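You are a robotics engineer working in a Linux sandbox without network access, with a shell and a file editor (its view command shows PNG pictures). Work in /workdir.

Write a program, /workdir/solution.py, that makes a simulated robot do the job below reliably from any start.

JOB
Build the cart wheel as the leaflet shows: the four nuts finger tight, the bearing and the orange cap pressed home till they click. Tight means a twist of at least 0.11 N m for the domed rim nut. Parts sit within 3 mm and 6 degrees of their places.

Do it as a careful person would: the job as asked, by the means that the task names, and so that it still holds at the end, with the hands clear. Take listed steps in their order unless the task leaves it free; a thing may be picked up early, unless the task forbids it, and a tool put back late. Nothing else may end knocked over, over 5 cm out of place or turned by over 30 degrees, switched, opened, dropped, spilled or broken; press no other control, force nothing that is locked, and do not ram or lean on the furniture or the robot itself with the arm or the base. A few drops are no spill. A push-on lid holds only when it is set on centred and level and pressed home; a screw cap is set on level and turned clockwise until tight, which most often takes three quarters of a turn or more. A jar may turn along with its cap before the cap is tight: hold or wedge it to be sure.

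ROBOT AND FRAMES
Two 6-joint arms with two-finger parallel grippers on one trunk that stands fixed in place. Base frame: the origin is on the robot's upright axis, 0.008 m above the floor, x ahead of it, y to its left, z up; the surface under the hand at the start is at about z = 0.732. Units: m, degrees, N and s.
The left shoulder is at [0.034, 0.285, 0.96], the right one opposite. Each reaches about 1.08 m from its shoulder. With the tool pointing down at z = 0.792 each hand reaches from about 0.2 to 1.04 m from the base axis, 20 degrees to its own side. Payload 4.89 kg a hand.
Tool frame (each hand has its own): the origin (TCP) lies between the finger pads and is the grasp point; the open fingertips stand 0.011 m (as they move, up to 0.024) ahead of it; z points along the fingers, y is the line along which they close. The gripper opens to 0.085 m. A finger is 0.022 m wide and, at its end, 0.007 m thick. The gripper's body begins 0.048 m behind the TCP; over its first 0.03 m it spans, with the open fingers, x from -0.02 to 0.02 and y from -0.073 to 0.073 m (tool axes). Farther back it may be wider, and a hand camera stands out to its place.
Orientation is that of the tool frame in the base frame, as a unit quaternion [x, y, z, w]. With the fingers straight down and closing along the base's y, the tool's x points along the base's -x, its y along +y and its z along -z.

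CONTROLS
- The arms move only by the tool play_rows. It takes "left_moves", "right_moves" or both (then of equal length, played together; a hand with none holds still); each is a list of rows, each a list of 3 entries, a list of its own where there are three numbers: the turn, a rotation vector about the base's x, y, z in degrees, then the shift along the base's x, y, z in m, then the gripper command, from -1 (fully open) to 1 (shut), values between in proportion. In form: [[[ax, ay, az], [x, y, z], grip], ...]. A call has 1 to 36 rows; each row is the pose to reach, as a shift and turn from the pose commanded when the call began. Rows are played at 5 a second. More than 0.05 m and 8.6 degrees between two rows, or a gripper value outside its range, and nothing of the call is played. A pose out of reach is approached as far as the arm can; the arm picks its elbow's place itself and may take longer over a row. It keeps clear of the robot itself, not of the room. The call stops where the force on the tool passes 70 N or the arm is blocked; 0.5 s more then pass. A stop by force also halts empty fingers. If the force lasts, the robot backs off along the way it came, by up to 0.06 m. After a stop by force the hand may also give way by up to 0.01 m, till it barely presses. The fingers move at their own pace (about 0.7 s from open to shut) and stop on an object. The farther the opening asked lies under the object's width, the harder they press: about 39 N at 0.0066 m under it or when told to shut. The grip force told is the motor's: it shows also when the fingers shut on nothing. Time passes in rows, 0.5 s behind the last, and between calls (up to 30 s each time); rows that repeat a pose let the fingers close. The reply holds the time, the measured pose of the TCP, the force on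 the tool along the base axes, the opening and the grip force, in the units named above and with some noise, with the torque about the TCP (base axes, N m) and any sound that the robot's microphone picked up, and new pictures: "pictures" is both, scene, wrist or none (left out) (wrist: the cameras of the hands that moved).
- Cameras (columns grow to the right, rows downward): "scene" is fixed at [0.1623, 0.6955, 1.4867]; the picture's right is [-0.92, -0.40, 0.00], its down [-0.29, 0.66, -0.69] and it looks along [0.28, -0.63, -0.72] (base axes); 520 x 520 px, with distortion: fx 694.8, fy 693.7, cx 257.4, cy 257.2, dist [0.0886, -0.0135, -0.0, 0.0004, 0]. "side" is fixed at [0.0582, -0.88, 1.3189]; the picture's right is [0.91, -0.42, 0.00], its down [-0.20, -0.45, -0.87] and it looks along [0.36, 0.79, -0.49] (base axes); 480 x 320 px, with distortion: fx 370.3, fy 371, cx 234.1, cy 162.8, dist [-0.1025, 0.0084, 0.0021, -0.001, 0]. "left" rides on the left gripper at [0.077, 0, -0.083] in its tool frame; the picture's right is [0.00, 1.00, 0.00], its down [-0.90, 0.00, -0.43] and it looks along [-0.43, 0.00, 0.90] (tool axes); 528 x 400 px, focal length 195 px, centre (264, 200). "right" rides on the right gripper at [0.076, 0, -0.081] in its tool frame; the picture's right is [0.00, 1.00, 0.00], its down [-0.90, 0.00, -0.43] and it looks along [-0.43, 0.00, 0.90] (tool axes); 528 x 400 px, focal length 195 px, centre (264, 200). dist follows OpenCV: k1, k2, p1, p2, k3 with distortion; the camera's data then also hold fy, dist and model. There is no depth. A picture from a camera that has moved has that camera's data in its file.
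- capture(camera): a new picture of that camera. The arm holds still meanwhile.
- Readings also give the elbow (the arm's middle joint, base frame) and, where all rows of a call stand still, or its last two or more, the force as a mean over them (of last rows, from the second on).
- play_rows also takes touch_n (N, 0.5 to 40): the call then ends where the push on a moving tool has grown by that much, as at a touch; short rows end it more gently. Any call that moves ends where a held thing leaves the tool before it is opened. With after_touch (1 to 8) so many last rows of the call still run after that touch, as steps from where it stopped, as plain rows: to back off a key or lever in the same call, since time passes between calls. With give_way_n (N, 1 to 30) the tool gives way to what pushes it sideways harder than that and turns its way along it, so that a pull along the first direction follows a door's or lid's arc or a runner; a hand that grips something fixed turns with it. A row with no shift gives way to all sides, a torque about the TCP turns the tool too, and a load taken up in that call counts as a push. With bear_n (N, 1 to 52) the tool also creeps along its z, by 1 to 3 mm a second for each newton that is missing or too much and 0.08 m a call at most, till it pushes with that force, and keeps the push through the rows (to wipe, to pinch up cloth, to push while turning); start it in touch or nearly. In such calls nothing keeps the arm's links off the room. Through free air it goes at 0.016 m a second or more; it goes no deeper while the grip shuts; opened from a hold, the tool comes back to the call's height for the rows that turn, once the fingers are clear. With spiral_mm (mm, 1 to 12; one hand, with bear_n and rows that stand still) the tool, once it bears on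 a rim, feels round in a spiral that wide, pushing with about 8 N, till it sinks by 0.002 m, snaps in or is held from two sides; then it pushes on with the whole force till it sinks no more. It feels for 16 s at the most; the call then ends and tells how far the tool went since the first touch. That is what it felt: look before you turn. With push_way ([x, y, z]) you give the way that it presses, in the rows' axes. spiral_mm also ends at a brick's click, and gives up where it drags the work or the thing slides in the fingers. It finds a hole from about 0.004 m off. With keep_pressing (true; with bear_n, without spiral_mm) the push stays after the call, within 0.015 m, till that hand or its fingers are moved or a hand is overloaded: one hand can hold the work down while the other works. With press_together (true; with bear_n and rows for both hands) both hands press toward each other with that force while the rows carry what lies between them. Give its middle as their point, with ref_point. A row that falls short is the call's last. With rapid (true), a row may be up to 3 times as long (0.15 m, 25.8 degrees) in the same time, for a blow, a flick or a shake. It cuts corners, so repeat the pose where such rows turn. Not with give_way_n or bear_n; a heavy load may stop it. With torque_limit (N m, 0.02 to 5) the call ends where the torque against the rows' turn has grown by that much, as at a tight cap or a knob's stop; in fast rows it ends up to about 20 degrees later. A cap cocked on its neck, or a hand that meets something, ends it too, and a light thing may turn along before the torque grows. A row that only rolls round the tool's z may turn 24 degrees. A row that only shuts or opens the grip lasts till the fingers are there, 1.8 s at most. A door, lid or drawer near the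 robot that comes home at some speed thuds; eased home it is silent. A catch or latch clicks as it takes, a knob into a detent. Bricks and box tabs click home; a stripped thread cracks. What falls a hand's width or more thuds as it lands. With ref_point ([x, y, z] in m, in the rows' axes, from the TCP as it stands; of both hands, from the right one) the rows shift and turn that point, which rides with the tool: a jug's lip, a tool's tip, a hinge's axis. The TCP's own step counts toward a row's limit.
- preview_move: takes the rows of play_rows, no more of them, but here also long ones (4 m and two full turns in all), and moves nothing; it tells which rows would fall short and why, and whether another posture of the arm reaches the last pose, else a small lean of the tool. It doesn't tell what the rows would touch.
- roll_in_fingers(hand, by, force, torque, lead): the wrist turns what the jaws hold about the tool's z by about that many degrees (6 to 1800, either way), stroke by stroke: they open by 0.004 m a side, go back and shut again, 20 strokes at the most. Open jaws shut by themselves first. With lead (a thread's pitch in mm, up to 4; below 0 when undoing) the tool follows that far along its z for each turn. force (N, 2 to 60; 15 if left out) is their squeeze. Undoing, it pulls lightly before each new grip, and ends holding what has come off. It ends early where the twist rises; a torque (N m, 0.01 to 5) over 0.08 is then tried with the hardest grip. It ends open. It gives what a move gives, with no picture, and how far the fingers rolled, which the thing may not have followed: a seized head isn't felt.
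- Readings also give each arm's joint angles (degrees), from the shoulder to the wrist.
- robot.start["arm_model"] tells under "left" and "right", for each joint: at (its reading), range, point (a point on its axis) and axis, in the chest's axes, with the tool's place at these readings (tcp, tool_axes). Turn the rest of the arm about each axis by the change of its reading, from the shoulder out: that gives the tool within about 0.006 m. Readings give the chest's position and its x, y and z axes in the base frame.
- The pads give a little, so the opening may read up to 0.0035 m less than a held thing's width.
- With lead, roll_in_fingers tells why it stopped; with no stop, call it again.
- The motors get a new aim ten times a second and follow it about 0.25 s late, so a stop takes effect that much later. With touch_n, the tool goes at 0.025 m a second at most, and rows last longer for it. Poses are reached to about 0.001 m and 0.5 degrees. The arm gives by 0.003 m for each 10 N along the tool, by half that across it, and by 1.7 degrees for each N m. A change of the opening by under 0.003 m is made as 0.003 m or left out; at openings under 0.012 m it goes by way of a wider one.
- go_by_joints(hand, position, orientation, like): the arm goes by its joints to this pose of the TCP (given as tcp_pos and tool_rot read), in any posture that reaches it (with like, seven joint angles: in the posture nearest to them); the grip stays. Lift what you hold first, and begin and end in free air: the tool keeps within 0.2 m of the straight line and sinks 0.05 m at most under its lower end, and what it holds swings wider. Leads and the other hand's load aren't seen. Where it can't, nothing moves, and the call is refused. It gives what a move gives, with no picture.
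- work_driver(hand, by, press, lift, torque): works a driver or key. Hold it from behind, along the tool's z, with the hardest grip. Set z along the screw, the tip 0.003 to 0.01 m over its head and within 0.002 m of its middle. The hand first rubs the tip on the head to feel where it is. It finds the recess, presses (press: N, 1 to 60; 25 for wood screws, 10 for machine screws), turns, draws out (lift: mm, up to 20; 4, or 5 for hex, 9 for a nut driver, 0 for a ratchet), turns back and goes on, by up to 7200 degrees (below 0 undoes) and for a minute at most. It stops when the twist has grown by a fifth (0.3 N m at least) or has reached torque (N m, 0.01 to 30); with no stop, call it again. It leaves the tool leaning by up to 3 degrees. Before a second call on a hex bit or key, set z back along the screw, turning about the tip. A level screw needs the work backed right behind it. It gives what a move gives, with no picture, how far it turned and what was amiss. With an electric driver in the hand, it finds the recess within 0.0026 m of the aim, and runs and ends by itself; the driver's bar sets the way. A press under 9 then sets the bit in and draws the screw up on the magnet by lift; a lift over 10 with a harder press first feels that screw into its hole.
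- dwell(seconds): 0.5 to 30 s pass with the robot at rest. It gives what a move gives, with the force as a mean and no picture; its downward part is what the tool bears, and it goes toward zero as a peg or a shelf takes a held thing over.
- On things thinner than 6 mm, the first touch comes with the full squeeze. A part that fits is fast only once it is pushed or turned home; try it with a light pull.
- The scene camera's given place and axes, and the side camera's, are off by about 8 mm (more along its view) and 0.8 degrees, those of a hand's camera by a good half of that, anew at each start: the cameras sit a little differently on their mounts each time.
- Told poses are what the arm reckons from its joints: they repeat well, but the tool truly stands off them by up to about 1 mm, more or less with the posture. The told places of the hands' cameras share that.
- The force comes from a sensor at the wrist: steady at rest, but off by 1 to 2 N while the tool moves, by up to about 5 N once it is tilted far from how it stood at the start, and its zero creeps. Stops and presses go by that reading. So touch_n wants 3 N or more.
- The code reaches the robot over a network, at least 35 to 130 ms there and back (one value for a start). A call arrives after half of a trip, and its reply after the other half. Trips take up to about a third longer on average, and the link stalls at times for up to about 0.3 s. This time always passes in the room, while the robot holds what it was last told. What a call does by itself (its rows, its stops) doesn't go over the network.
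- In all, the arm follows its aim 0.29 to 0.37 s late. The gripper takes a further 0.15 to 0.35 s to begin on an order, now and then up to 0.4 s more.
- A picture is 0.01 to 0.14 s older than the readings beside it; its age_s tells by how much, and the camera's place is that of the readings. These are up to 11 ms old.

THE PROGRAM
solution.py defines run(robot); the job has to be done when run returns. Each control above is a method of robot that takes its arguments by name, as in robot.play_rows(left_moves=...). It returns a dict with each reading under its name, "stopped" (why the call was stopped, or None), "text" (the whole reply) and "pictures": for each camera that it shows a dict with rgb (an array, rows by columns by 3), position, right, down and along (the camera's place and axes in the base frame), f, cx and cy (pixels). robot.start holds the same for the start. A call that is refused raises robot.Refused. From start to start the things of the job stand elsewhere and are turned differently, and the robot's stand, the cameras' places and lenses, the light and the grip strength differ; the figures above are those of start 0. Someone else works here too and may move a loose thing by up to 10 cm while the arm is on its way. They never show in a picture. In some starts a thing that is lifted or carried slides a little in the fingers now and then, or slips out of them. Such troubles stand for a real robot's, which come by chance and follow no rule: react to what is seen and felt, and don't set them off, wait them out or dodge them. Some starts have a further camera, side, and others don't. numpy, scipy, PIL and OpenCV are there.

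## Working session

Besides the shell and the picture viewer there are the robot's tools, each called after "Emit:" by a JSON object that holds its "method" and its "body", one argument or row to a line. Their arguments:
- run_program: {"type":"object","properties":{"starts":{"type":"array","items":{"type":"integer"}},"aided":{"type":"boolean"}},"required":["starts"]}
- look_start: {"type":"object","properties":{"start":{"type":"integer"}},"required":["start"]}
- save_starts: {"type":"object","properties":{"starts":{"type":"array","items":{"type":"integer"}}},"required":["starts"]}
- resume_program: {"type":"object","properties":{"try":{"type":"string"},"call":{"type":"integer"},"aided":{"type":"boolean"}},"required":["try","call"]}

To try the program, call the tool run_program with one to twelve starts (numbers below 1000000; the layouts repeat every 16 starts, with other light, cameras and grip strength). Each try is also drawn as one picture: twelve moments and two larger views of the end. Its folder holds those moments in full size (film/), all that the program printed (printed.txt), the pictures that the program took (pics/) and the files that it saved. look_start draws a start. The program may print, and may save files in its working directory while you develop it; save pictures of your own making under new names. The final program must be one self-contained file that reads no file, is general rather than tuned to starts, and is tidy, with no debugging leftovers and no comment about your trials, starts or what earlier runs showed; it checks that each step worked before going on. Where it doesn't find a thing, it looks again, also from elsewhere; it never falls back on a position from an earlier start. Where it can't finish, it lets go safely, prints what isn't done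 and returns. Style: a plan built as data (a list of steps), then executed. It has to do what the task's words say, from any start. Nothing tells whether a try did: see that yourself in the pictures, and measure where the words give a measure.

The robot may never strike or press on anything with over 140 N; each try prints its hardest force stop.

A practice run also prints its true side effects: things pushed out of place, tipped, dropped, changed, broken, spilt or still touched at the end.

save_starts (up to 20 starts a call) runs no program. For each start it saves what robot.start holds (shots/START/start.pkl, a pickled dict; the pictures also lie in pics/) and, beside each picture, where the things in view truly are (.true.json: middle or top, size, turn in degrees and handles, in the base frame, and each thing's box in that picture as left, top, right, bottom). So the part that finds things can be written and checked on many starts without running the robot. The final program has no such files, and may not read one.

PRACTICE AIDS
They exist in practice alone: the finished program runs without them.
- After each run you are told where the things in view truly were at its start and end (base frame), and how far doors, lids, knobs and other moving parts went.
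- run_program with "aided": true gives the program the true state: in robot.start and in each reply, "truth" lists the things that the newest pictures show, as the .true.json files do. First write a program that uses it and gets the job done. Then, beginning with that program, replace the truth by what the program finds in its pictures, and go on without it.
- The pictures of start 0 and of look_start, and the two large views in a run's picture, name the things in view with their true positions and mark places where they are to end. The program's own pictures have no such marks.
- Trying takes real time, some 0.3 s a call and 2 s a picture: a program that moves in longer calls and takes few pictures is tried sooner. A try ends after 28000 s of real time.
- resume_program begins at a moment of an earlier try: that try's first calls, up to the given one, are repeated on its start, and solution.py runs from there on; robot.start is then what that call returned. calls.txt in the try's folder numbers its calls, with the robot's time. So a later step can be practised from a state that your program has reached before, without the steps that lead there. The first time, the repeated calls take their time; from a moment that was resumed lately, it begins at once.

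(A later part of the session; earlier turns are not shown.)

```bash
cd /workdir && cat src/f_job.py
```

```text
@dataclass
class Grasp:
    """A pose of the hand on a part. A rough one serves only to bring the part to a better place."""
    part: Part
    place: np.ndarray
    axes: np.ndarray
    width: float
    opening: float
    shut: float
    tips: float
    rough: bool

    def carried(self):
        """The part's points in the tool frame."""
        return (self.part.points() - self.place) @ self.axes

    def pose_for(self, foot, turn):
        """The hand's pose that has the part's foot at this place, the part turned by this matrix."""
        return foot + turn @ (self.place - self.part.foot), turn @ self.axes

    def levelled(self, spin):
        return rotation(spin * Z) @ rotation(swing(self.part.axes[:, 2], Z))


FINGERS_DOWN = np.diag([1.0, -1.0, -1.0])
HIGH, CRUISE = 1.08, 0.052
STANDING_TILT, TIGHT = 66, 0.2

# The hand's roll, its lean and its place from the rim's foot, to have the rim all over the picture.
RIM_VIEWS = ((-120, 0 * X, (0.03, 0, 0.1)), (-60, 0 * X, (0.05, 0.08, 0.11)), (0, 25 * X, (0, 0, 0.1)),
             (0, 0 * X, (0.11, 0, 0.16)), (0, -20 * Y, (0, 0, 0.1)), (60, 0 * X, (0.05, -0.08, 0.11)),
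             (120, 0 * X, (0.03, 0, 0.1)))


class Job:
    def __init__(self, robot):
        self.left, self.right = Arm(robot, "left"), Arm(robot, "right")
        self.bench, self.overview, self.left_offset = None, [], None
        self.phases, self.chance, self.setbacks = itertools.count(60, 45), np.random.default_rng(0), 0

    # Getting about

    def body(self, arm):
        points = hand_points(arm.width if arm.load else arm.opening)
        return np.vstack([points, arm.load.carried()]) if arm.load else points

    def lifted(self, arm, place, axes, cruise=CRUISE):
        """The pose, raised till the hand and its load are clear of everything."""
        body, bench = self.body(arm), self.bench
        lowest = max(bench.safe_height(body, place, axes, bench.obstacles()), bench.board[2] + cruise - (body @ axes[2]).min())
        return at_height(place, max(place[2], lowest)), axes

    def route(self, arm, place, axes, via=()):
        """The way up, over whatever lies between, and down to the pose."""
        step, turn = (0.035, 14) if arm.load else (0.05, 22)
        stations = [arm.aim, *via, (place, axes)]
        way = [arm.aim] + [pose for start, end in zip(stations, stations[1:]) for pose in arm.line(start, end, step, turn)]
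        heights = np.array([self.lifted(arm, *pose, cruise=0 if arm.load else CRUISE)[0][2] for pose in way])
        index = np.arange(len(way))
        heights = (heights - 0.7 * step * abs(index - index[:, None])).max(1)
        heights = np.minimum(np.maximum.accumulate(heights), np.maximum.accumulate(heights[::-1])[::-1])
        way = [(at_height(p, z), a) for (p, a), z in zip(way, heights)]
        poses = arm.line(arm.aim, way[0], step, turn) + way[:1] if heights[0] > arm.aim[0][2] + 0.004 else []
        for start, end in zip(way, way[1:]):
            poses += arm.line(start, end, 1.5 * step, 25)
        if heights[-1] > place[2] + 1e-4:
            poses += way[-1:] + arm.line(way[-1], (place, axes), 0.025, turn)
        return poses

    def travel(self, arm, place, axes, via=(), **options):
        arm.glide(self.route(arm, place, axes, via), **options)

    def withdraw(self, arm):
        """Take the hand up and to its own side."""
        arm.rise(max(0.01, HIGH - arm.aim[0][2]) if self.bench is None else 0.03, step=0.04)
        pose = np.array([0.5, 1.15 * arm.base[1], HIGH]), DOWN
        if self.bench is None:
            arm.glide(arm.line(arm.aim, pose, 0.05, 22))
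        else:
            self.travel(arm, *pose)

    def cheapest(self, arm, options, purpose):
        """Of (cost, poses, choice), the cheapest choice whose poses the arm reaches; after a setback, others get a turn."""
        failed = []
        options = [option for option in options if option[0] < np.inf]
        for _, poses, choice in sorted(options, key=lambda option: option[0] + 15 * self.setbacks * self.chance.random()):
            wrist = poses[-1][0] - 0.242 * poses[-1][1][:, 2]
            alike = sum(np.linalg.norm(wrist - other) < 0.02 for other in failed)
            if alike < 2 and all(abs(arm.lean_and_roll(*pose)[1]) < 170 for pose in poses):
                if arm.reaches(self.route(arm, *poses[0]) + poses[1:]):
                    return choice
                failed.append(wrist)
        raise Unreachable(f"the {arm.side} hand finds no way to {purpose}")

    # Looking

    def view_poses(self, arm, point, height, spread):
        """Poses with the camera over a point: one straight above it, or three in a ring."""
        options, roll_now, facing = [], arm.roll(), arm.facing(point)
        ring = height * (Z - 0.09 * X) + spread * heading(next(self.phases) + np.array([0, 120, 240]))
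        for roll, pitch in itertools.product(range(-135, 136, 45), (0, 18, -18)):
            turn = rotation(pitch * heading(facing + 90)) @ rotation((facing + roll) * Z)
            axes, eyes = turn @ DOWN, point + ring @ turn.T
            wanted = [eye - axes @ CAMERA for eye in eyes[:3 if spread else 1]]
            poses = [self.lifted(arm, place, axes) for place in wanted]
            raised = max(pose[0][2] - place[2] for pose, place in zip(poses, wanted))
            options.append((raised * 4000 + abs(pitch) * 20 + abs(roll - roll_now) + abs(roll) / 2, poses, poses))
        return self.cheapest(arm, options, "look there")

    def views(self, arm, point, height=0.14, spread=0.032):
        shots = []
        for pose in self.view_poses(arm, point, height, spread):
            self.travel(arm, *pose, pictures="wrist")
            shots.append(arm.shot())
        return shots

    def inspect(self, point, half=0.045):
        """Look closely at a place, and note the small parts that rest there."""
        bench, arm = self.bench, self.right
        shots = self.views(arm, at_height(point, bench.levels(point, 0.01)[0]))
        found = []
        for level, look in itertools.product(bench.levels(point, half), LOOKS):
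            for guess in spot(shots, look, at_height(point, level + 0.004), half):
                part = refine(shots, look, guess)
                rests = any(-0.005 < part.foot[2] - z < 0.015 for z in bench.levels(part.foot, 0.025))
                if part.score > look.enough and rests and bench.may_hold(part):
                    found.append(replace(self.grounded(part), sure=True))
        before = [part for part in bench.loose if part.kind not in OUTLINES and abs(part.foot - point)[:2].max() < half - 0.008]
        found = distinct(found)
        for part, old in itertools.product(found, bench.loose):
            if part.kind is old.kind and apart(part.foot, old.foot) < 0.012:
                before.append(old)
                if part.kind in (WASHER, NUT) and not any(one.lying or one.leans() for one in (part, old)):
                    part.axes, part.under = old.axes, old.under
        bench.loose = [part for part in bench.loose if part not in before] + found
        for part in filter(bench.on_peg, found):
            bench.pegs = [peg for peg in bench.pegs if apart(peg, part.foot) > 0.009] + [part.foot - PEG_SEAT * Z]
        return found

    def grounded(self, part):
        """The part set flat on the surface under it, unless it plainly leans."""
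        levels = self.bench.levels(part.foot, 0.008)
        if part.kind is WASHER and abs(self.bench.in_board(part.foot)[0] - PEG_ROW) < 0.006:
            levels.append(self.bench.board[2] + PEG_SEAT)
        level = min(levels, key=lambda z: abs(z - part.foot[2]))
        if part.leans():
            return part
        return replace(part, foot=at_height(part.foot, level), axes=rotation(angle_of(part.axes[:, 0]) * Z))

    def survey(self, spots):
        """Look down on these places of the board's frame, and note what seems to lie there."""
        bench, found, shots = self.bench, [], []
        for point in (bench.on_board(x, y) for x, y in spots):
            with contextlib.suppress(Unreachable):
                shots += self.views(self.right, point, 0.22, 0)
                found += self.sightings(shots[-1], point - BOARD_THICKNESS / 2 * Z)
                if TYRE in bench.fitted and apart(point, bench.centre) < 0.2:
                    found += self.sightings(shots[-1], bench.centre + DRUM_TOP * Z)
        known = [part for part in bench.loose if part.kind not in OUTLINES]
        bench.loose += [part for part in distinct(found) if all(apart(part.foot, old.foot) > 0.02 for old in known)]
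        return shots

    def sightings(self, shot, centre):
        """The small parts that one picture seems to show on or near the level through centre."""
        bench = self.bench
        for look in LOOKS:
            for part in spot([shot], look, centre, 0.15):
                pixel = shot.pixel(part.foot + look.height * Z)
                level = bench.levels(part.foot, 1e-6)[0] + PEG_SEAT / 2 * (look.kind is WASHER)
                part.foot = shot.on_level(pixel, level + look.height) - look.height * Z
                plain = part.score > 0.9 * look.enough and shot.shows(pixel, 12)
                if plain and abs(level - centre[2]) < 0.02 and bench.may_hold(part):
                    yield part

    def seek(self, wanted, near, sweeps):
        """The nearest small part that is wanted, as it rests now, or None. Each sweep widens the search."""
        for spots in ([], *sweeps):
            self.survey(spots)
            for guess in self.guesses(lambda part: wanted(part) or spots in SWEEPS and not part.sure,
                                      lambda part: apart(part.foot, near) - wanted(part)):
                found = list(filter(wanted, self.inspect(guess.foot)))
                if found:
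                    return min(found, key=lambda part: apart(part.foot, guess.foot))
                if wanted(guess):
                    self.survey([self.bench.in_board(guess.foot)[:2]])
        return None

    def guesses(self, worth_a_look, order):
        """The noted small parts, place by place, including those that get noted meanwhile."""
        tried = []
        for _ in range(30):
            parts = [part for part in self.bench.loose if part.kind not in OUTLINES and worth_a_look(part)
                     and all(apart(part.foot, place) > 0.012 for place in tried)]
            if parts:
                tried.append(min(parts, key=order).foot)
                yield min(parts, key=order)

    def find(self, kind, near):
        part = self.seek(lambda part: part.kind is kind, near, ([tuple(self.bench.in_board(near)[:2])], *SWEEPS))
        if part is None:
            raise Trouble(f"no {kind.name} is to be seen")
        return part

    def find_big(self, arm, kind):
        """The tyre or the plate as it rests now."""
        bench = self.bench
        old = next(part for part in bench.loose if part.kind is kind)
        guess = old.foot
        for rise in (0, 0, 0.08, 0, 0.12, 0):
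            shots = self.views(arm, at_height(guess, bench.board[2]), 2.5 * kind.radius + rise, 0.03)
            part = fit_round(shots, kind, bench.stances(kind, guess))
            if part.score > 0.55 and apart(part.foot, guess) < 0.025 and not rise:
                if kind is PLATE:
                    part.axes = part.axes @ rotation(best_turn(shots, lambda turn, _: hole_outline(part, turn)) * Z)
                part = self.grounded(part)
                bench.loose[bench.loose.index(old)] = part
                return part
            guess = part.foot if part.score > 0.35 else guess
        raise Trouble(f"the {kind.name} is not to be seen")

    def calibrate(self, arm):
        """Where the rim stands for this arm, and how its camera truly sits."""
        shots, centre = [], self.bench.centre
        for roll, lean, shift in RIM_VIEWS:
            options = []
            for away in (0, 12, 24):
                turn = rotation((arm.facing(centre) + roll) * Z)
                axes = rotation(away * heading(arm.facing(centre) - 90)) @ turn @ rotation(lean) @ DOWN
                place = self.lifted(arm, centre + turn @ shift, axes)[0] + 0.012 * Z
                options.append((away, [(place, axes)], (place, axes)))
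            with contextlib.suppress(Unreachable):
                self.travel(arm, *self.cheapest(arm, options, "look at the rim"), pictures="wrist")
                shots.append(arm.shot())
        if len(shots) < 4:
            raise Trouble("the rim can't be seen from enough sides")
        centre, arm.mount = fit_mount(shots, centre)
        return centre, shots

    def measure_wheel(self):
        """Look at the wheel again, as it has some play on the board."""
        bench = self.bench
        shots = self.views(self.right, bench.centre + PLATE_TOP * Z, 0.17, 0.04)
        edge = rings((PLATE.radius, PLATE_TOP), count=90) if PLATE in bench.fitted else DRUM_OUTLINE
        centre, score = best_place(shots, edge, grid(bench.centre, (0.02, 0.02, 0), 0.001), 1.5)
        if score < 0.25:
            raise Trouble("the wheel is not where it was")
        bench.centre = at_height(fit_outline(shots, lambda x, _: placed(edge, x, np.eye(3)), centre), bench.centre[2])
        return shots

    def measure_studs(self):
        bench, shots = self.bench, self.measure_wheel()
        turn = best_turn(shots, lambda turn, shot: stud_outline(bench.centre, turn, shot))
        bench.stud_turn += wrap(turn - bench.stud_turn, 90)

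    # Handling

    def grasps(self, part):
        """The ways to grip a part, each with its cost."""
        kind, raised = part.kind, part.under or self.bench.on_peg(part)
        tips = 0.0005 if part.lying else 0.0008 if part.under else kind.tips
        if self.bench.on_peg(part) or kind is WASHER and part.leans():
            tips = -0.003
        by_corners = raised and (part.under or self.bench.in_tyres_way(part))
        frame = part.axes @ rotation(WASHER_FLAT * (kind is WASHER and not by_corners) * Z)
        for turn, lean in itertools.product(range(0, 360, 15), (0, 6, -6, 12, -12, 20, -20, 30, -30, 45, -45)):
            width, shut, rough, cost = 2 * kind.radius, kind.shut, part.leans(), abs(lean) * 4
            shift = (tips + 0.011 * abs(np.sin(np.radians(lean)))) * Z
            if part.lying:
                along, across = abs(heading(turn))[1::-1]
                width = kind.height * along + 2.2 * kind.radius * across
                rough = turn != 0 or lean not in ((0, 6) if kind is NUT else (6, 12))
                cost = cost + 3 * abs(wrap(turn, 90)) if rough else 12 - lean
                shift[0] = 0 if rough else kind.height / 2 - min(0.011, 0.26 * kind.height)
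            elif kind is TYRE:
                width, shift[1] = TYRE.radius - TYRE_BORE, (TYRE.radius + TYRE_BORE) / 2
            elif kind is PLATE:
                width = 2 * COLLAR_RADIUS
            elif kind is WASHER and rough:
                shift = tips * Z
            elif kind is WASHER and not raised:
< truncated lines 283-500 >
...       if not arm.lower(place, axes, force=3):
            arm.lower(place - depth * Z, axes, 0.003, force=3)
        for _ in range(tries):
            if place[2] - arm.place[2] < enough:
                arm.feel_round(spiral)
        return place[2] - arm.place[2]

    def feel_height(self, arm, point, force=4, hover=0.015, opening=0.0):
        """The height at which the fingertips touch, coming down on a point of the wheel."""
        arm.opening = opening
        place = point + fingertip(opening) * Z
        outward = angle_of(point - self.bench.centre) if opening else self.bench.stud_turn + 45
        turns = [rotation((outward + turn) * Z) @ DOWN for turn in range(0, 360, 180 if opening else 90)]
        axes = min(turns, key=lambda axes: abs(arm.lean_and_roll(place, axes)[1]))
        self.travel(arm, place + hover * Z, axes)
        arm.lower(place, axes, 0.008, force)
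        return arm.place[2] - fingertip(opening)

    def press_home(self, kind, top):
        """Press on the part in the hub till it clicks, and check that it is down."""
        arm, point = self.right, self.bench.centre + top * Z
        height = self.feel_height(arm, point + 0.003 * Z)
        if abs(height - point[2] - 0.001) > 0.003:
            self.take_back(kind, height)
        for force in (20, 35, 50):
            arm.play([arm.aim] * 8, bear_n=force)
            clicked = any(word in arm.reply["text"] for word in ("snap", "click"))
            if clicked:
                break
        height = arm.place[2] - fingertip(0)
        arm.move(arm.place + 0.02 * Z, step=0.008)
        if height > point[2] + (0.002 if clicked else 0.0004):
            raise Trouble(f"the {kind.name} did not click home")

    def take_back(self, kind, top):
        """Take out a part that sits askew in the hub, to put it in anew."""
        self.bench.fitted.remove(kind)
        self.take(self.right, Part(kind, at_height(self.bench.centre, top - kind.height), np.eye(3)))
        raise Trouble(f"the {kind.name} does not sit square in its seat")

    # Steps

    def find_rim(self):
        """Find the rim from high up, then close by, and feel its height."""
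        arm = self.right
        self.withdraw(self.left)
        arm.opening, self.bench, self.overview = FULL_OPENING, None, []
        arm.rise(max(0.01, HIGH - arm.aim[0][2]), step=0.04)
        for x, y in ((0.52, -0.22), (0.72, -0.22), (0.69, 0.0), (0.52, 0.02)):
            arm.glide(arm.line(arm.aim, (np.array([x, y, HIGH - 0.02]), DOWN), 0.05, 22), pictures="wrist")
            self.overview.append(arm.shot())
        space = grid(np.array([0.6, 0, 0.752]), (0.28, 0.26, 0.025), (0.005, 0.005, 0.008))
        self.bench = Bench(best_place(self.overview, RIM_OUTLINE, space, 2)[0])
        centre, shots = self.calibrate(arm)
        bench = self.bench = Bench(centre)
        bench.stud_turn = best_turn(shots, lambda turn, shot: stud_outline(centre, turn, shot))
        bench.board_axes = rotation((bench.stud_turn - 45) * Z)
        between = centre + STUD_CIRCLE * heading(bench.stud_turn - 135) + DRUM_TOP * Z
        centre[2] = self.feel_height(arm, between) - DRUM_TOP
        arm.rise(0.03)

    def find_plate(self):
        """Take the wood's colour and spot the plate in the first pictures."""
        bench, arm = self.bench, self.right
        for shot in self.overview:
            shot.remount(arm.mount)
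        wood = []
        for shot in self.overview:
            pixels = shot.pixel(bench.centre + rings((0.12, 0), (0.15, 0))[0])
            wood += list(shot.sample(shot.rgb, pixels[None])[0, shot.shows(pixels)])
        arm.wood = np.median(wood, 0)
        places = grid(bench.centre, (0.28, 0.5, 0), 0.004)
        foot, _ = best_place(self.overview, OUTLINES[PLATE], places[apart(places, bench.centre) > 0.15], 2)
        bench.loose = [Part(PLATE, foot, np.eye(3))]

    def find_tyre(self):
        bench, arm, shots = self.bench, self.left, []
        for x in (-0.06, 0.08):
            place = bench.on_board(x, 0.36)
            self.travel(arm, np.array([max(0.45, place[0]), max(0.36, place[1]), HIGH]), DOWN, pictures="wrist")
            shots.append(arm.shot())
        places = grid(bench.on_board(0, 0.3), (0.28, 0.28, 0), 0.005)
        foot, _ = best_place(shots, OUTLINES[TYRE], places[apart(places, bench.centre) > 0.19], 2.5)
        bench.loose.append(Part(TYRE, foot, np.eye(3)))

    def find_small_parts(self):
        bench = self.bench
        shots = self.survey(SWEEPS[0])
        turns = angle_of(bench.board_axes[:, 0]) + np.arange(-1.2, 1.25, 0.1)
        bench.board_axes = rotation(max(turns, key=lambda turn: agreement(shots, lambda _: board_outline(bench.board, turn))) * Z)
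        washers = [part for part in bench.loose if part.kind is WASHER]
        for washer in washers:
            washer.foot[2], washer.axes = bench.board[2] + PEG_SEAT, bench.board_axes
        bench.pegs = [at_height(washer.foot, bench.board[2]) for washer in washers]

    def clear_tyre_seat(self):
        """Move aside what the tyre would cover, so that it can be taken later."""
        bench, arm = self.bench, self.right
        for peg in sorted(bench.pegs, key=lambda peg: peg[1]):
            self.inspect(peg)
        for _ in range(20):
            part = self.seek(bench.in_tyres_way, arm.place, [ROUND_THE_RIM])
            if part is None:
                return
            if self.take(arm, part):
                self.inspect(self.park(arm))
        raise Trouble("parts are still in the tyre's way")

    def fit_tyre(self):
        bench, arm = self.bench, self.left
        self.withdraw(self.right)
        if self.left_offset is None:
            self.left_offset = self.calibrate(arm)[0] - bench.centre
        centre = bench.centre + self.left_offset
        if TYRE not in bench.fitted:
            self.fetch(TYRE)
            arm.rise(0.03, step=0.006)
            pose = self.offer(arm, centre + DRUM_TOP * Z, cost=lambda place, axes: 300 * apart(place, arm.base) + self.off_gap(axes))
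            depth = TYRE.tips - 0.003
            if self.insert(arm, *pose, depth - 0.003, 0.008, spiral=6) < 0.008:
                raise Trouble("the tyre does not go over the rim")
            arm.let_go(0.062)
            bench.fitted.append(TYRE)
            arm.rise(0.04)
        tops = [self.feel_height(arm, centre + 0.1 * heading(arm.facing(centre) + turn) + DRUM_TOP * Z, 12, 0.05)
                for turn in (-95, 95)]
        self.withdraw(arm)
        if max(tops) > centre[2] + DRUM_TOP + 0.003:
            raise Trouble("the tyre is not down on the rim")

    def fit_plate(self):
        bench, arm = self.bench, self.right
        self.measure_studs()
        grasp = self.fetch(PLATE)
        spin = wrap(bench.stud_turn - angle_of(grasp.levelled(0) @ grasp.part.axes[:, 0]), 90)
        pose = self.offer(arm, bench.centre + HUB_TOP * Z, spin + np.array([-180, -90, 0, 90]))
        depth = HUB_TOP - DRUM_TOP
        if self.insert(arm, *pose, depth, depth - 0.006) < depth - 0.006:
            raise Trouble("the face plate does not go over the studs")
        arm.let_go(PLATE.opening)
        bench.fitted.append(PLATE)
        arm.rise(0.04)

    def fit_washer(self, stud):
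        bench, arm = self.bench, self.right
        seat = bench.stud(stud) + PLATE_TOP * Z
        if not (self.setbacks and self.washers_on(seat)):
            self.fetch(WASHER)
            pose = self.offer(arm, bench.stud(stud) + STUD_TOP * Z, cost=self.across_radius)
            depth = pose[0][2] - fingertip(0.021) - seat[2]
            if self.insert(arm, *pose, depth - 0.005, depth - 0.004) < depth - 0.004:
                raise Trouble("the washer does not go over the stud")
            arm.let_go(0.032)
            arm.rise(0.02)
        count = self.washers_on(seat)
        if count > 1 and self.take(arm, Part(WASHER, seat, np.eye(3), under=Part(WASHER, seat, np.eye(3)))):
            self.park(arm)
        if count != 1:
            raise Trouble(f"the stud seems to have {count} washers on it")
        bench.on_studs[stud].append(WASHER)

    def washers_on(self, seat):
        """How many washers are on a stud: the camera tells whether there is one, the fingers feel how high they lie."""
        edge = rings((WASHER.radius, WASHER.height))
        if best_place(self.views(self.right, seat), edge, grid(seat + 0.001 * Z, (0.002, 0.002, 0.001), 0.0005), 1)[1] < 0.4:
            return 0
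        top = self.feel_height(self.right, seat + WASHER.height * Z, opening=0.014)
        if top < seat[2] + 1.25 * WASHER.height:
            return 1
        plate = self.feel_height(self.right, self.bench.centre + rotation(45 * Z) @ (seat - self.bench.centre))
        return 2 if top > plate + 1.5 * WASHER.height else 1

    def fit_nut(self, stud):
        arm, point = self.right, self.bench.stud(stud)
        nut = self.nut_on(point) if self.setbacks else None
        self.screw_down(arm, self.close_on(arm, nut) if nut else self.start_nut(point))
        nut = self.nut_on(point)
        if nut and nut.foot[2] > point[2] + PLATE_TOP + WASHER.height + 0.002:
            grasp = self.close_on(arm, nut)
            arm.unscrew()
            arm.load = grasp if arm.width < 0.016 else None
            raise Trouble("the nut jammed on its way down")
        if not nut:
            raise Trouble("the nut is not on its stud")
        self.bench.on_studs[stud].append(NUT)

    def nut_on(self, stud):
        """The nut on a stud as a touch finds it, if there is one."""
        top = self.feel_height(self.right, stud + (STUD_TOP + 0.007) * Z, hover=0.02)
        return Part(NUT, at_height(stud, top - NUT.height), np.eye(3)) if top > stud[2] + STUD_TOP + 0.003 else None

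    def start_nut(self, stud):
        arm = self.right
        grasp = self.fetch(NUT)
        pose = self.offer(arm, stud + STUD_TOP * Z, range(-180, 180, 5), lambda *pose: 10 * abs(arm.lean_and_roll(*pose)[1] - 155))
        if not 0.0008 < self.insert(arm, *pose, 0.007, 0.009, spiral=2, tries=1) < 0.009:
            raise Trouble("the nut does not find its stud")
        arm.load = None
        return grasp

    def screw_down(self, arm, grasp):
        """Turn the nut in long strokes, gripping anew across its flats, till it is tight."""
        lowest = self.bench.centre[2] + PLATE_TOP + WASHER.height + NUT.tips + fingertip(grasp.width)
        for _ in range(10):
            if not arm.holds(grasp):
                raise Trouble("the nut has left its stud")
            if arm.twist(max(3, arm.roll() + 145), torque_limit=0.1):
                while arm.torque[2] < TIGHT and arm.roll() > -165:
                    arm.twist(3)
            tight, on_corners = arm.torque[2] >= TIGHT, arm.width > NUT_CORNERS
            arm.grip(0.022)
            if tight:
                return arm.rise(0.03)
            if arm.aim[0][2] < lowest:
                arm.rise(lowest - arm.aim[0][2])
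            arm.twist(30 * on_corners - 60 * int((165 - arm.roll()) / 60))
            arm.grip(NUT.shut)
        raise Trouble("the nut does not come tight")

    def set_in_hub(self, kind, depth):
        bench, arm = self.bench, self.right
        if kind not in bench.fitted:
            self.fetch(kind)
            pose = self.offer(arm, bench.centre + HUB_TOP * Z, cost=lambda place, axes: self.off_gap(axes))
            if self.insert(arm, *pose, depth, depth - 0.0018) < depth - 0.003:
                raise Trouble(f"the {kind.name} does not go into its seat")
            arm.let_go(kind.opening)
            bench.fitted.append(kind)
            arm.rise(0.025)

    def fit_tube(self):
        self.set_in_hub(TUBE, TUBE.tips)

    def fit_bearing(self):
        self.set_in_hub(BEARING, BEARING.tips)
        self.press_home(BEARING, 0.078)

    def fit_cap(self):
        self.set_in_hub(CAP, 0.004)
        self.press_home(CAP, 0.082)

    def hands_clear(self):
        self.withdraw(self.right)

    def recover(self):
        """After a step has failed: lay aside what is still held, and note where something has fallen."""
        for arm in (self.left, self.right):
            if arm.load and arm.holds(arm.load):
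                arm.rise(0.02, step=0.005)
                self.park(arm)
            elif arm.load:
                part, foot = arm.load.part, arm.lost_at + arm.axes @ arm.load.carried().mean(0)
                self.bench.loose.append(Part(part.kind, at_height(foot, self.bench.levels(foot, 1e-6)[0]), np.eye(3)))
                arm.let_go(part.kind.opening)
                arm.rise(0.02)
            elif arm.opening <= WASHER.shut and arm.width > arm.opening + 0.001:
                arm.grip(arm.width + 0.008)

    def give_up(self):
        """Set down what is held where it is, and take the hands away."""
        for arm in (self.left, self.right):
            with contextlib.suppress(Trouble):
                if arm.load:
                    arm.move(at_height(arm.aim[0], self.bench.board[2]), step=0.004, touch_n=6)
            with contextlib.suppress(Trouble):
                arm.let_go(arm.width + 0.01)
                self.withdraw(arm)


ROUND_THE_RIM = [(0.05, 0.07), (-0.13, 0.07), (-0.13, -0.14), (0.04, -0.15)]
SWEEPS = (
    [*ROUND_THE_RIM, (0.09, -0.44), (-0.11, -0.48), (-0.12, -0.31)],
    [(x, y) for x, ys in ((-0.17, (0.2, 0, -0.2, -0.4, -0.6)), (0, (-0.58, -0.38, -0.2, 0, 0.2)),
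                          (0.15, (0.15, -0.05, -0.25)), (0.2, (-0.42, -0.6))) for y in ys],
    [(-0.17, 0.38), (0, 0.36), (0.13, 0.34), (0.1, 0.52), (-0.1, 0.54)],
)

PLAN = [
    ("find the rim", Job.find_rim),
    ("find the face plate", Job.find_plate),
    ("find the tyre", Job.find_tyre),
    ("find the small parts", Job.find_small_parts),
    ("make room for the tyre", Job.clear_tyre_seat),
    ("put the tyre on the rim", Job.fit_tyre),
    ("put on the face plate", Job.fit_plate),
    ("measure the studs", Job.measure_studs),
    *[(f"put on washer {k + 1}", Job.fit_washer, k) for k in range(4)],
    ("measure the studs", Job.measure_studs),
    *[(f"screw on nut {n + 1}", Job.fit_nut, k) for n, k in enumerate((0, 2, 1, 3))],
    ("measure the hub", Job.measure_wheel),
    ("put in the spacer tube", Job.fit_tube),
    ("press in the bearing", Job.fit_bearing),
    ("press on the cap", Job.fit_cap),
    ("take the hands clear", Job.hands_clear),
]
TRIES = 8


def carry_out(job, action, *arguments):
    """Try a step till it works; tells whether it did."""
    for job.setbacks in range(TRIES):
        try:
            job.recover()
            action(job, *arguments)
            return True
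        except Trouble as trouble:
            print(trouble)
    return False


def run(robot):
    job = Job(robot)
    for index, (_, *step) in enumerate(PLAN):
        if not carry_out(job, *step):
            job.give_up()
            print("Not done:", "; ".join(name for name, *_ in PLAN[index:]))
            return
    print("The wheel is built.")
```

```bash
cd /workdir && sed -n 280,503p src/f_job.py
```

```text
            elif kind is WASHER and rough:
                shift = tips * Z
            elif kind is WASHER and not raised:
                # Only the pads' corners get low enough on a washer that lies flat.
                if turn % 45 or abs(lean) < 20:
                    continue
                shut, rough, cost = WASHER_PINCH, True, 90 - 2 * abs(lean)
                shift[0] = -np.sign(lean) * 0.011 * np.cos(np.radians(lean))
            else:
                rough = rough or lean != 0 or turn % {WASHER: 45, NUT: 60}.get(kind, 15) != 0
            opening = kind.opening + part.lying * (width - 2 * kind.radius)
            axes = frame @ rotation(turn * Z) @ rotation(lean * Y) @ FINGERS_DOWN
            for aside in (0, -0.004, 0.004, -0.008, 0.008) if rough and shut != WASHER_PINCH else (0,):
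                place = part.foot + frame @ rotation(turn * Z) @ (shift + aside * X) - fingertip(width) * axes[:, 2]
                yield (cost + 400 * rough + 1e6 * aside ** 2 + 1000 * abs(axes[2, 1]),
                       Grasp(part, place, axes, width, opening, shut, tips, rough))

    def choose_grasp(self, arm, part):
        options, blocks, roll_now = [], self.bench.obstacles(but=part), arm.roll()
        for cost, grasp in self.grasps(part):
            room = self.bench.room(grasp.place + hand_points(grasp.opening, grasp.width) @ grasp.axes.T, blocks)
            if room > 0.001:
                roll = arm.lean_and_roll(grasp.place, grasp.axes)[1]
                cost += 1e4 * max(0, 0.008 - room) + 0.05 * abs(roll - roll_now) + 0.05 * abs(roll)
                options.append((cost, [(grasp.place + 0.06 * Z, grasp.axes), (grasp.place, grasp.axes)], grasp))
        return self.cheapest(arm, options, f"grip the {part.kind.name}")

    def close_on(self, arm, part):
        """Bring the fingers round a part and shut them; low grips take their height from a touch of the ground."""
        grasp = self.choose_grasp(arm, part)
        low = abs(grasp.tips) < 0.0025 and not part.under
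        hover = part.points()[:, 2].max() - part.foot[2] - grasp.tips + 0.014
        arm.opening = grasp.opening
        self.travel(arm, grasp.place + hover * Z, grasp.axes)
        if arm.lower(grasp.place - low * grasp.tips * Z, grasp.axes, 0.004 * low):
            if arm.place[2] > grasp.place[2] + 0.002:
                arm.rise(hover)
                raise Unreachable(f"the fingers met something on their way to the {part.kind.name}")
            arm.rise(grasp.tips if low else 0.001)
        grasp.place = grasp.place + (arm.place - grasp.place) @ grasp.axes[:, 0] * grasp.axes[:, 0] * [1, 1, 0]
        arm.grip(grasp.shut)
        return grasp

    def slide_clear(self, arm, part):
        """Slide a part toward the open under a light press of the fingertips."""
        bench, options = self.bench, []
        blocks, points = bench.obstacles(but=part), part.points()
        ways = 0.016 * heading(np.arange(0, 360, 15))
        way = max(ways, key=lambda way: sum(bench.room(points + k * way, blocks) for k in (0.25, 0.5, 1)))
        top, outward = at_height(part.foot, points[:, 2].max()), angle_of(part.foot - bench.centre)
        for turn, (lean, ahead) in itertools.product(range(0, 360, 15), ((0, 0), (0, 0.4), (0, 0.8), (15, 0.4), (30, 0.4))):
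            axes = rotation(lean * heading(outward + 90)) @ rotation(turn * Z) @ DOWN
            hand = hand_points(0) @ axes.T
            place = top + ahead * way - hand[hand[:, 2] < hand[:, 2].min() + 0.0005].mean(0)
            room = min(bench.room(place + k * way + hand, blocks) for k in (0, 0.5, 1))
            if room > 0:
                options.append((lean + 50 * ahead - 1e4 * min(room, 0.005), [(place, axes)], (place, axes)))
        place, axes = self.cheapest(arm, options, f"get at the {part.kind.name}")
        arm.opening = 0
        self.travel(arm, place + 0.02 * Z, axes)
        if arm.lower(place, axes):
            arm.play(arm.line(arm.aim, (arm.aim[0] + way, axes), 0.002, 8), bear_n=5)
        arm.rise(0.02)
        part.foot = part.foot + way

    def take(self, arm, part):
        """Grip a part and lift it; tells whether the fingers got it."""
        try:
            grasp = self.close_on(arm, part)
        except Unreachable:
            if part.kind is not WASHER and not (self.setbacks % 2 and part.kind not in OUTLINES):
                raise
            self.slide_clear(arm, part)
            return False
        if arm.holds(grasp):
            if grasp.rough and part.kind is NUT:
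                arm.grip(arm.width - 0.003)
            arm.load = grasp
            self.bench.loose = [other for other in [*self.bench.loose, part.under] if other not in (part, None)]
            arm.rise(0.009, step=0.0015 if part.kind is TYRE else 0.004)
        else:
            arm.grip(grasp.opening)
            arm.rise(0.02)
            part.axes, part.under = rotation(10 * (part.kind is WASHER) * Z) @ part.axes, None
        return arm.load is grasp

    def put_down(self, arm, turns, lying):
        """Set the held part on a free place of the board, turned by one of the given matrices."""
        bench, grasp = self.bench, arm.load
        kind, blocks, options = grasp.part.kind, bench.obstacles(), []
        release = min(FULL_OPENING, arm.width + 0.011)
        hand = hand_points(release, arm.width)
        size = max(kind.radius, kind.height / 2)
        places = [bench.on_board(x, y) for x, y, _ in grid(0, (*(BOARD_HALF - size - 0.02), 0), 0.03)]

        def drawback(place):
            crowded = max(0, 0.05 + size - bench.room(place[None], blocks))
            near_wheel = max(0, 0.17 + size - apart(place, bench.centre))
            near_base = max(0, 0.42 - apart(place, arm.base))
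            return 3000 * crowded + 1e4 * near_wheel + 500 * near_base + 200 * apart(place, arm.place)

        for place in sorted(places, key=drawback)[:16]:
            for cost, turn in turns(place):
                tcp, axes = grasp.pose_for(np.zeros(3), turn)
                load = tcp + grasp.carried() @ axes.T
                lowest = min(load[:, 2].min(), (tcp + hand @ axes.T)[:, 2].min())
                tcp += place - at_height(load.mean(0), lowest)
                room = bench.room(tcp + hand @ axes.T, blocks)
                if room > 0.003:
                    cost += drawback(place) + 3000 * max(0, 0.02 - room) + 0.1 * np.linalg.norm(rotvec(turn))
                    level = rotation(-arm.lean_and_roll(tcp, axes)[0]) @ axes
                    poses = [(tcp + 0.04 * Z, level), (tcp + 0.04 * Z, axes), (tcp, axes)]
                    options.append((cost, poses, (place, turn, poses)))
        place, turn, (above, _, (tcp, axes)) = self.cheapest(arm, options, f"set the {kind.name} down")
        self.travel(arm, tcp + 0.012 * Z, axes, [above])
        arm.lower(tcp, axes, 0.008, force=3)
        resting = turn @ grasp.part.axes if lying == grasp.part.lying else rotation(
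            (angle_of(axes[:, 1]) + 90 + 30 * (arm.width > NUT_CORNERS)) * Z)
        arm.let_go(release)
        bench.loose.append(Part(kind, place, resting, lying))
        arm.rise(0.02)
        return place

    def hang_up(self, arm):
        """Put the held washer on an outer peg, its corners over the flats of one that hangs there already."""
        bench, grasp, choices = self.bench, arm.load, []
        for peg in bench.pegs:
            under = next((part for part in bench.loose if apart(peg, part.foot) < 0.025), None)
            washer = Part(WASHER, peg + PEG_SEAT * Z, np.eye(3), under=under)
            if not bench.in_tyres_way(washer) and (under is None or bench.on_peg(under) and not under.under):
                choices.append(washer)
        if not choices:
            return None
        washer = min(choices, key=lambda washer: apart(washer.foot, arm.place) + bool(washer.under))
        spins = np.arange(-180, 180, 45.0)
        if washer.under:
            spins += wrap(angle_of(washer.under.axes[:, 0]) + WASHER_FLAT - angle_of(grasp.part.axes[:, 0]), 45)
        hand, blocks = hand_points(WASHER.opening + 0.003, arm.width), bench.obstacles(but=washer.under or washer)

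        def crowding(place, axes):
            room = bench.room(place + hand @ axes.T, blocks)
            return -1e4 * min(0.008, room) if room > 0 else np.inf

        try:
            place, axes = self.offer(arm, washer.foot + 0.004 * Z, spins, crowding)
        except Unreachable:
            return None
        arm.lower(place, axes, 0.001, force=3)
        arm.let_go(WASHER.opening)
        washer.axes = axes @ grasp.axes.T @ grasp.part.axes
        bench.loose = [part for part in bench.loose if part is not washer.under] + [washer]
        arm.rise(0.02)
        return washer.foot

    def park(self, arm):
        """Lay the held part aside where the fingers can get round it."""
        grasp = arm.load

        def turns(place):
            for turn in map(grasp.levelled, range(-180, 180, 30)):
                awkward = abs(wrap(angle_of(-turn @ grasp.part.axes[:, 0]) - arm.facing(place))) > 125
                yield 200 * (grasp.part.lying and awkward), turn

        place = self.hang_up(arm) if grasp.part.kind is WASHER else None
        return self.put_down(arm, turns, grasp.part.lying) if place is None else place

    def stand_up(self, arm):
        """Tip the hand over, so that the part which lay along its x is set on its foot."""
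        grasp = arm.load

        def turns(place):
            return [(abs(aside - 90) / 2, rotation((arm.facing(place) + aside) * Z) @ rotation(-STANDING_TILT * Y)
                     @ FINGERS_DOWN @ grasp.axes.T) for aside in range(30, 151, 20)]
        return self.put_down(arm, turns, False)

    def fetch(self, kind):
        """Take up a part of this kind upright and from above, after laying or standing it in the open if need be."""
        arm = self.left if kind is TYRE else self.right
        near = arm.lost_at if self.setbacks else arm.place
        for _ in range(12):
            part = self.find_big(arm, kind) if kind in OUTLINES else self.find(kind, near)
            if not self.take(arm, part):
                near = part.foot
            elif arm.load.rough:
                near = self.park(arm)
            elif part.lying:
                near = self.stand_up(arm)
            else:
                return arm.load
        raise Trouble(f"the {kind.name} does not come upright into the hand")

    def offer(self, arm, foot, spins=range(-180, 180, 15), cost=lambda place, axes: 0):
        """Bring the held part level over its seat, its foot a little above this place."""
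        grasp, options = arm.load, []
        for spin in spins:
            pose = grasp.pose_for(foot, grasp.levelled(spin))
            options.append((cost(*pose) + 0.1 * abs(spin), [(pose[0] + 0.03 * Z, pose[1]), pose], pose))
        place, axes = self.cheapest(arm, options, f"bring the {grasp.part.kind.name} to its seat")
        self.travel(arm, place + 0.008 * Z, axes, self.round_hub(arm, place))
        return place, axes

    def across_radius(self, place, axes):
        """Zero where the fingers close along the wheel's round."""
        return 100 * abs(axes[:, 1] @ unit((place - self.bench.centre) * [1, 1, 0]))

    def off_gap(self, axes):
        """By how many degrees the fingers' line is off a gap between the studs."""
        return abs(wrap(angle_of(axes[:, 1]) - self.bench.stud_turn - 45, 90))

    def round_hub(self, arm, place):
        """A station that keeps a small part from passing over the open hub."""
        along = unit((place - arm.place) * [1, 1, 0])
        aside = np.cross(Z, along)
        to_hub = self.bench.centre - place
        if arm.load.part.kind not in (WASHER, NUT) or to_hub @ along > 0 or abs(to_hub @ aside) > 0.04:
            return []
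        return [(at_height(self.bench.centre - np.copysign(0.065, to_hub @ aside) * aside, place[2]), arm.aim[1])]

    def insert(self, arm, place, axes, depth, enough, spiral=3, tries=2):
        """Lower the held part by up to depth below place, feeling for the way in; tells how far it went."""
        if not arm.lower(place, axes, force=3):
            arm.lower(place - depth * Z, axes, 0.003, force=3)
        for _ in range(tries):
            if place[2] - arm.place[2] < enough:
```

```bash
cd /workdir && cat src/d_arm.py src/e_bench.py
```

```text
class Trouble(Exception):
    """Something did not work out; the step may be tried again."""


class Unreachable(Trouble):
    """The hand has no room or reach for a move."""


FULL_OPENING, GIVE = 0.085, 0.00045
CAMERA = np.array([0.076, 0.0, -0.082])


def fingertip(opening):
    """How far the fingertips stand ahead of the TCP."""
    return np.sqrt(0.0575 ** 2 - (opening / 2 - 0.0055) ** 2) - 0.033


@functools.lru_cache(None)
def hand_points(opening, shut_to=None):
    """Points on the outside of the hand (tool frame), with the room its fingers sweep as they shut."""
    half, inner = opening / 2, (shut_to or opening) / 2
    end = fingertip(2 * inner)
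    fingers = [(-0.011, 0.011, inner, half + 0.007 + 0.22 * back, end - back, 0.004) for back in (0, 0.006, 0.012, 0.018)]
    body = [(-0.014, 0.014, half, half + 0.018, end - 0.035, 0.008), (-0.02, 0.02, half, half + 0.031, end - 0.052, 0.015),
            (-0.02, 0.02, 0, 0.063 + 0.12 * opening, -0.05, 0.015), (-0.04, 0.1, 0, 0.036, -0.074, 0.015),
            (-0.054, -0.04, 0, 0.025, -0.088, 0.015), (-0.06, 0.06, 0.06, 0.06, -0.2, 0.015)]
    return np.array([(x, side * y, z) for x0, x1, y0, y1, z, gap in fingers + body for side in (-1, 1)
                     for x in np.linspace(x0, x1, int((x1 - x0) / gap) + 2)
                     for y in np.linspace(y0, y1, int((y1 - y0) / gap) + 2)])


class Arm:
    """One arm, moved through poses that are given in the base frame as (place, axes)."""

    def __init__(self, robot, side):
        self.robot, self.side = robot, side
        self.base = np.array(robot.start["arm_model"][side]["point"][0])
        self.mount, self.wood, self.load = np.zeros(6), None, None
        self.read(robot.start)
        self.aim, self.opening, self.lost_at = (self.place, self.axes), min(self.width, FULL_OPENING), self.place

    def read(self, reply):
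        self.reply = reply
        self.place, self.force, self.torque = (
            np.array(reply[f"{self.side}_{name}"]) for name in ("tcp_pos", "wrist_force", "wrist_torque"))
        self.width = reply[f"{self.side}_grip_width"]
        self.axes = Rotation.from_quat(reply[f"{self.side}_tool_rot"]).as_matrix()

    def facing(self, place, axes=DOWN):
        """Heading of the arm's plane with the tool at this pose."""
        wrist = place - 0.242 * axes[:, 2]
        offset = np.degrees(np.arcsin(min(1, 0.134 / apart(wrist, self.base))))
        return angle_of(wrist - self.base) + np.sign(self.base[1]) * offset

    def lean_and_roll(self, place, axes):
        """The tool's lean from straight down, and its roll from the middle of the wrist's range."""
        lean = swing(-Z, axes[:, 2])
        return lean, wrap(angle_of(-rotation(-lean) @ axes[:, 0]) - self.facing(place, axes))

    def roll(self):
        return self.lean_and_roll(*self.aim)[1]

    def line(self, start, end, step, turn):
        """Poses from start to end that keep the wrist's roll inside its range."""
        (lean0, roll0), (lean1, roll1) = self.lean_and_roll(*start), self.lean_and_roll(*end)
        yaw0, yaw1 = roll0 + self.facing(*start), roll1 + self.facing(*end)
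        count = int(max(np.linalg.norm(end[0] - start[0]) / step,
                        (np.linalg.norm(lean1 - lean0) + abs(yaw1 - yaw0)) / turn)) + 1
        return [(start[0] + k * (end[0] - start[0]),
                 rotation(lean0 + k * (lean1 - lean0)) @ rotation((yaw0 + k * (yaw1 - yaw0)) * Z) @ DOWN)
                for k in np.arange(1, count + 1) / count]

    def rows(self, poses):
        grip = float(np.clip(1 - 2 * self.opening / FULL_OPENING, -1, 1))
        rows, last = [], np.zeros(3)
        for place, axes in poses:
            turn = rotvec(axes @ self.aim[1].T)
            last = min(turn, turn - 360 * unit(turn), key=lambda turn: np.linalg.norm(turn - last))
            rows.append([last.tolist(), (place - self.aim[0]).tolist(), grip])
        return {f"{self.side}_moves": rows}

    def reaches(self, poses):
        way = [pose for start, end in zip([self.aim] + poses, poses) for pose in self.line(start, end, 0.06, 12)]
        way = way[::-(len(way) // 36 + 1)][::-1]
        try:
            return "every row is in reach" in self.robot.preview_move(**self.rows(way))["text"]
        except self.robot.Refused:
            return False

    def call(self, control, **arguments):
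        try:
            self.read(control(**arguments))
        except self.robot.Refused as refusal:
            raise Trouble(f"a move was refused: {refusal}")

    def play(self, poses, **options):
        """Go through the poses; tells whether the touch or twist that was asked for stopped the hand."""
        while poses:
            batch, poses = poses[:36], poses[36:]
            self.call(self.robot.play_rows, **self.rows(batch), **options)
            stopped = self.reply["stopped"]
            pushed_to = self.place if stopped else self.place - GIVE * self.force[2] * Z, self.axes
            short = "out of reach" in self.reply["text"] or np.linalg.norm(pushed_to[0] - batch[-1][0]) > 0.012
            self.aim = pushed_to if stopped or short or "bear_n" in options else batch[-1]
            if self.load and not self.holds(self.load):
                self.lost_at = batch[max(0, self.reached(batch) - 2)][0]
                raise Trouble(f"the {self.load.part.kind.name} slipped out of the fingers")
            if stopped and "left the tool" in stopped:
                poses = self.resumed(batch) + poses
            elif stopped and options.keys() & {"touch_n", "torque_limit", "bear_n"}:
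                return True
            elif stopped or short and "bear_n" not in options:
                raise Trouble(stopped or f"the {self.side} hand fell short of its aim")
        return False

    def reached(self, poses):
        """At which of the poses a move has ended."""
        return int(np.argmin([np.linalg.norm(place - self.place) + np.linalg.norm(axes - self.axes) / 10
                              for place, axes in poses]))

    def resumed(self, poses):
        """The rest of a move that was cut short because the fingers came off something they had touched."""
        rest = poses[self.reached(poses):]
        return self.line(self.aim, rest[0], 0.02, 8) + rest[1:]

    def glide(self, poses, **options):
        """Go through free air and come to rest; the next move makes up for what is then amiss."""
        self.play(poses + poses[-1:] * 3, rapid=True, **options)
        self.aim = self.place, self.axes

    def move(self, place, axes=None, step=0.02, turn=8, **options):
        return self.play(self.line(self.aim, (place, self.aim[1] if axes is None else axes), step, turn), **options)

    def rise(self, by, step=0.02):
        self.move(self.aim[0] + by * Z, step=step)

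    def lower(self, place, axes, beyond=0.004, force=4):
        """Go down to place, and slowly a little beyond, until the tool touches; tells whether it did."""
        near, poses = self.aim, []
        if near[0][2] > place[2] + 0.003:
            near = place + 0.002 * Z, axes
            poses = self.line(self.aim, near, 0.004, 4)
        return self.play(poses + self.line(near, (place - beyond * Z, axes), 0.0015, 4), touch_n=force)

    def feel_round(self, millimetres):
        self.play([self.aim] * 4, bear_n=6, spiral_mm=millimetres)

    def grip(self, opening):
        self.opening = opening
        self.play([self.aim])

    def holds(self, grasp):
        least, most = grasp.part.kind.widths
        return least < self.width < most and self.opening < max(least, self.width - 0.0012)

    def let_go(self, opening):
        self.load = None
        self.grip(opening)

    def twist(self, degrees, **options):
        """Turn the hand clockwise, following a thread down, or back at the same height."""
        count = int(abs(degrees) / 24) + 1
        feed = THREAD_PITCH * max(0, degrees) / 360 * Z
        return self.play([(self.aim[0] - k * feed, rotation(-k * degrees * Z) @ self.aim[1])
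                          for k in np.arange(1, count + 1) / count], rapid=True, **options)

    def unscrew(self):
        self.call(self.robot.roll_in_fingers, hand=self.side, by=-1800, force=40, torque=1, lead=-1000 * THREAD_PITCH)
        self.aim = self.place, self.axes

    def shot(self):
        """The hand camera's picture from the last move."""
        return Shot(self.reply["pictures"][self.side], self.mount, self.wood)


class Bench:
    """What is known of the board, the wheel on it and the loose parts around it."""

    def __init__(self, centre):
        self.centre, self.stud_turn = centre, 45.0
        self.board, self.board_axes = centre, np.eye(3)
        self.loose, self.pegs, self.fitted, self.on_studs = [], [], [], [[] for _ in range(4)]

    def on_board(self, x, y, z=0.0):
        return self.board + self.board_axes @ [x, y, z]

    def in_board(self, points):
        return (points - self.board) @ self.board_axes

    def stud(self, index):
        return self.centre + STUD_CIRCLE * heading(self.stud_turn + 90 * index)

    def levels(self, point, within):
        """Heights of the surfaces that reach to within this distance of a point, the highest first."""
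        beyond_board = (abs(self.in_board(point)[:2]) - BOARD_HALF).max()
        beyond_wheel = apart(point, self.centre) - (TYRE.radius if TYRE in self.fitted else DRUM_RADIUS)
        beyond_plate = apart(point, self.centre) - PLATE.radius if PLATE in self.fitted else np.inf
        edges = np.inf, beyond_plate, beyond_wheel, beyond_board, -np.inf
        return [self.board[2] + height
                for height, inner, outer in zip((PLATE_TOP, TYRE_TOP, 0, -BOARD_THICKNESS), edges, edges[1:])
                if inner > -within and outer < within]

    def on_peg(self, part):
        return part.kind is WASHER and abs(part.foot[2] - self.board[2] - PEG_SEAT) < 0.003 and not part.leans()

    def in_tyres_way(self, part):
        """Whether the tyre would cover a small part or wall it in."""
        reach = TYRE.radius + (0.018 if part.kind is WASHER else 0.04)
        return part.kind not in OUTLINES and apart(part.foot, self.centre) < reach

    def may_hold(self, part):
        """Whether a loose part can be at this place: not on the leaflet, in a bigger part or on its seat."""
        x, y, z = self.in_board(part.foot)
        on_leaflet = x > 0.2 and abs(y) < 0.35 and part.kind in (CAP, BEARING)
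        hidden = any(apart(part.foot, big.foot) < big.kind.radius + 0.003 for big in self.loose if big.kind is PLATE)
        seats = [(self.centre, 0.03)] + [(self.stud(k), 0.006) for k in range(4)]
        in_wheel = z < 0.03 and apart(part.foot, self.centre) < PLATE.radius
        return x > -0.3 and not (on_leaflet or hidden or in_wheel or any(apart(part.foot, p) < r for p, r in seats))

    def stances(self, kind, near):
        """How a big part may rest about here, as (lean, feet): flat, or with one side up on the wheel."""
        feet = grid(at_height(near, self.board[2]), (0.2, 0.2, 0), 0.004)
        yield np.zeros(3), feet
        feet = feet[apart(feet, self.centre) < TYRE.radius + PLATE.radius]
        for bearing, lean, level in itertools.product(range(0, 360, 30), (0, 10, 20, 30), (0, DRUM_TOP)):
            sector = feet[abs(wrap(angle_of((feet - self.centre).T) - bearing)) < 18]
            if len(sector) and (lean or level):
                yield lean * heading(bearing + 90), sector + (level + kind.radius * np.sin(np.radians(lean))) * Z

    def obstacles(self, but=None):
        """Rounded blocks in the board's frame: x, y, half length, half width, rounding, top."""
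        blocks = [(0, 0, 2, 2, 0, -BOARD_THICKNESS - 0.001), (0, 0, *BOARD_HALF, 0, -0.001)]
        blocks += [(0.6, 0, 0.41 - 0.015 * k, 0.35, 0, 0.04 * (k + 1)) for k in range(7)]
        posts = [(self.centre, PLATE.radius, PLATE_TOP - 0.001 if PLATE in self.fitted else 0.004),
                 (self.centre, TYRE.radius if TYRE in self.fitted else DRUM_RADIUS, TYRE_TOP - 0.001),
                 (self.centre, COLLAR_RADIUS, HUB_TOP + 0.006), *[(peg, 0.007, 0.017) for peg in self.pegs]]
        for k, kinds in enumerate(self.on_studs):
            posts.append((self.stud(k), 0.0075, 0.078) if NUT in kinds else (self.stud(k), 0.004, STUD_TOP))
            posts += [(self.stud(k), WASHER.radius, PLATE_TOP + 0.001)] * (WASHER in kinds)
        posts = [post for post in posts if but is None or apart(post[0], but.foot) > 0.004]
        for part in self.loose:
            if part is not but:
                points = part.points() - part.foot
                posts.append((part.foot, apart(points, 0).max(), points[:, 2].max()))
        for foot, radius, height in posts:
            x, y, z = self.in_board(foot)
            blocks.append((x, y, 0, 0, radius, z + height))
        return np.array(blocks)

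    def gaps(self, points, blocks):
        """For each point and block: how far the point is beside it, and how far under its top."""
        local = self.in_board(points)[:, None]
        beside = np.linalg.norm(np.maximum(abs(local[..., :2] - blocks[:, :2]) - blocks[:, 2:4], 0), axis=2)
        return beside - blocks[:, 4], blocks[:, 5] - local[..., 2]

    def room(self, points, blocks):
        """The least level gap between the points and whatever stands higher than they."""
        beside, under = self.gaps(points, blocks)
        return beside[under > 0].min(initial=1.0)

    def safe_height(self, body, place, axes, blocks):
        """The lowest height of the TCP at which the body keeps well clear of all."""
        beside, under = self.gaps(place + body @ axes.T, blocks)
        return place[2] + under[beside < 0.025].max() + 0.014
```

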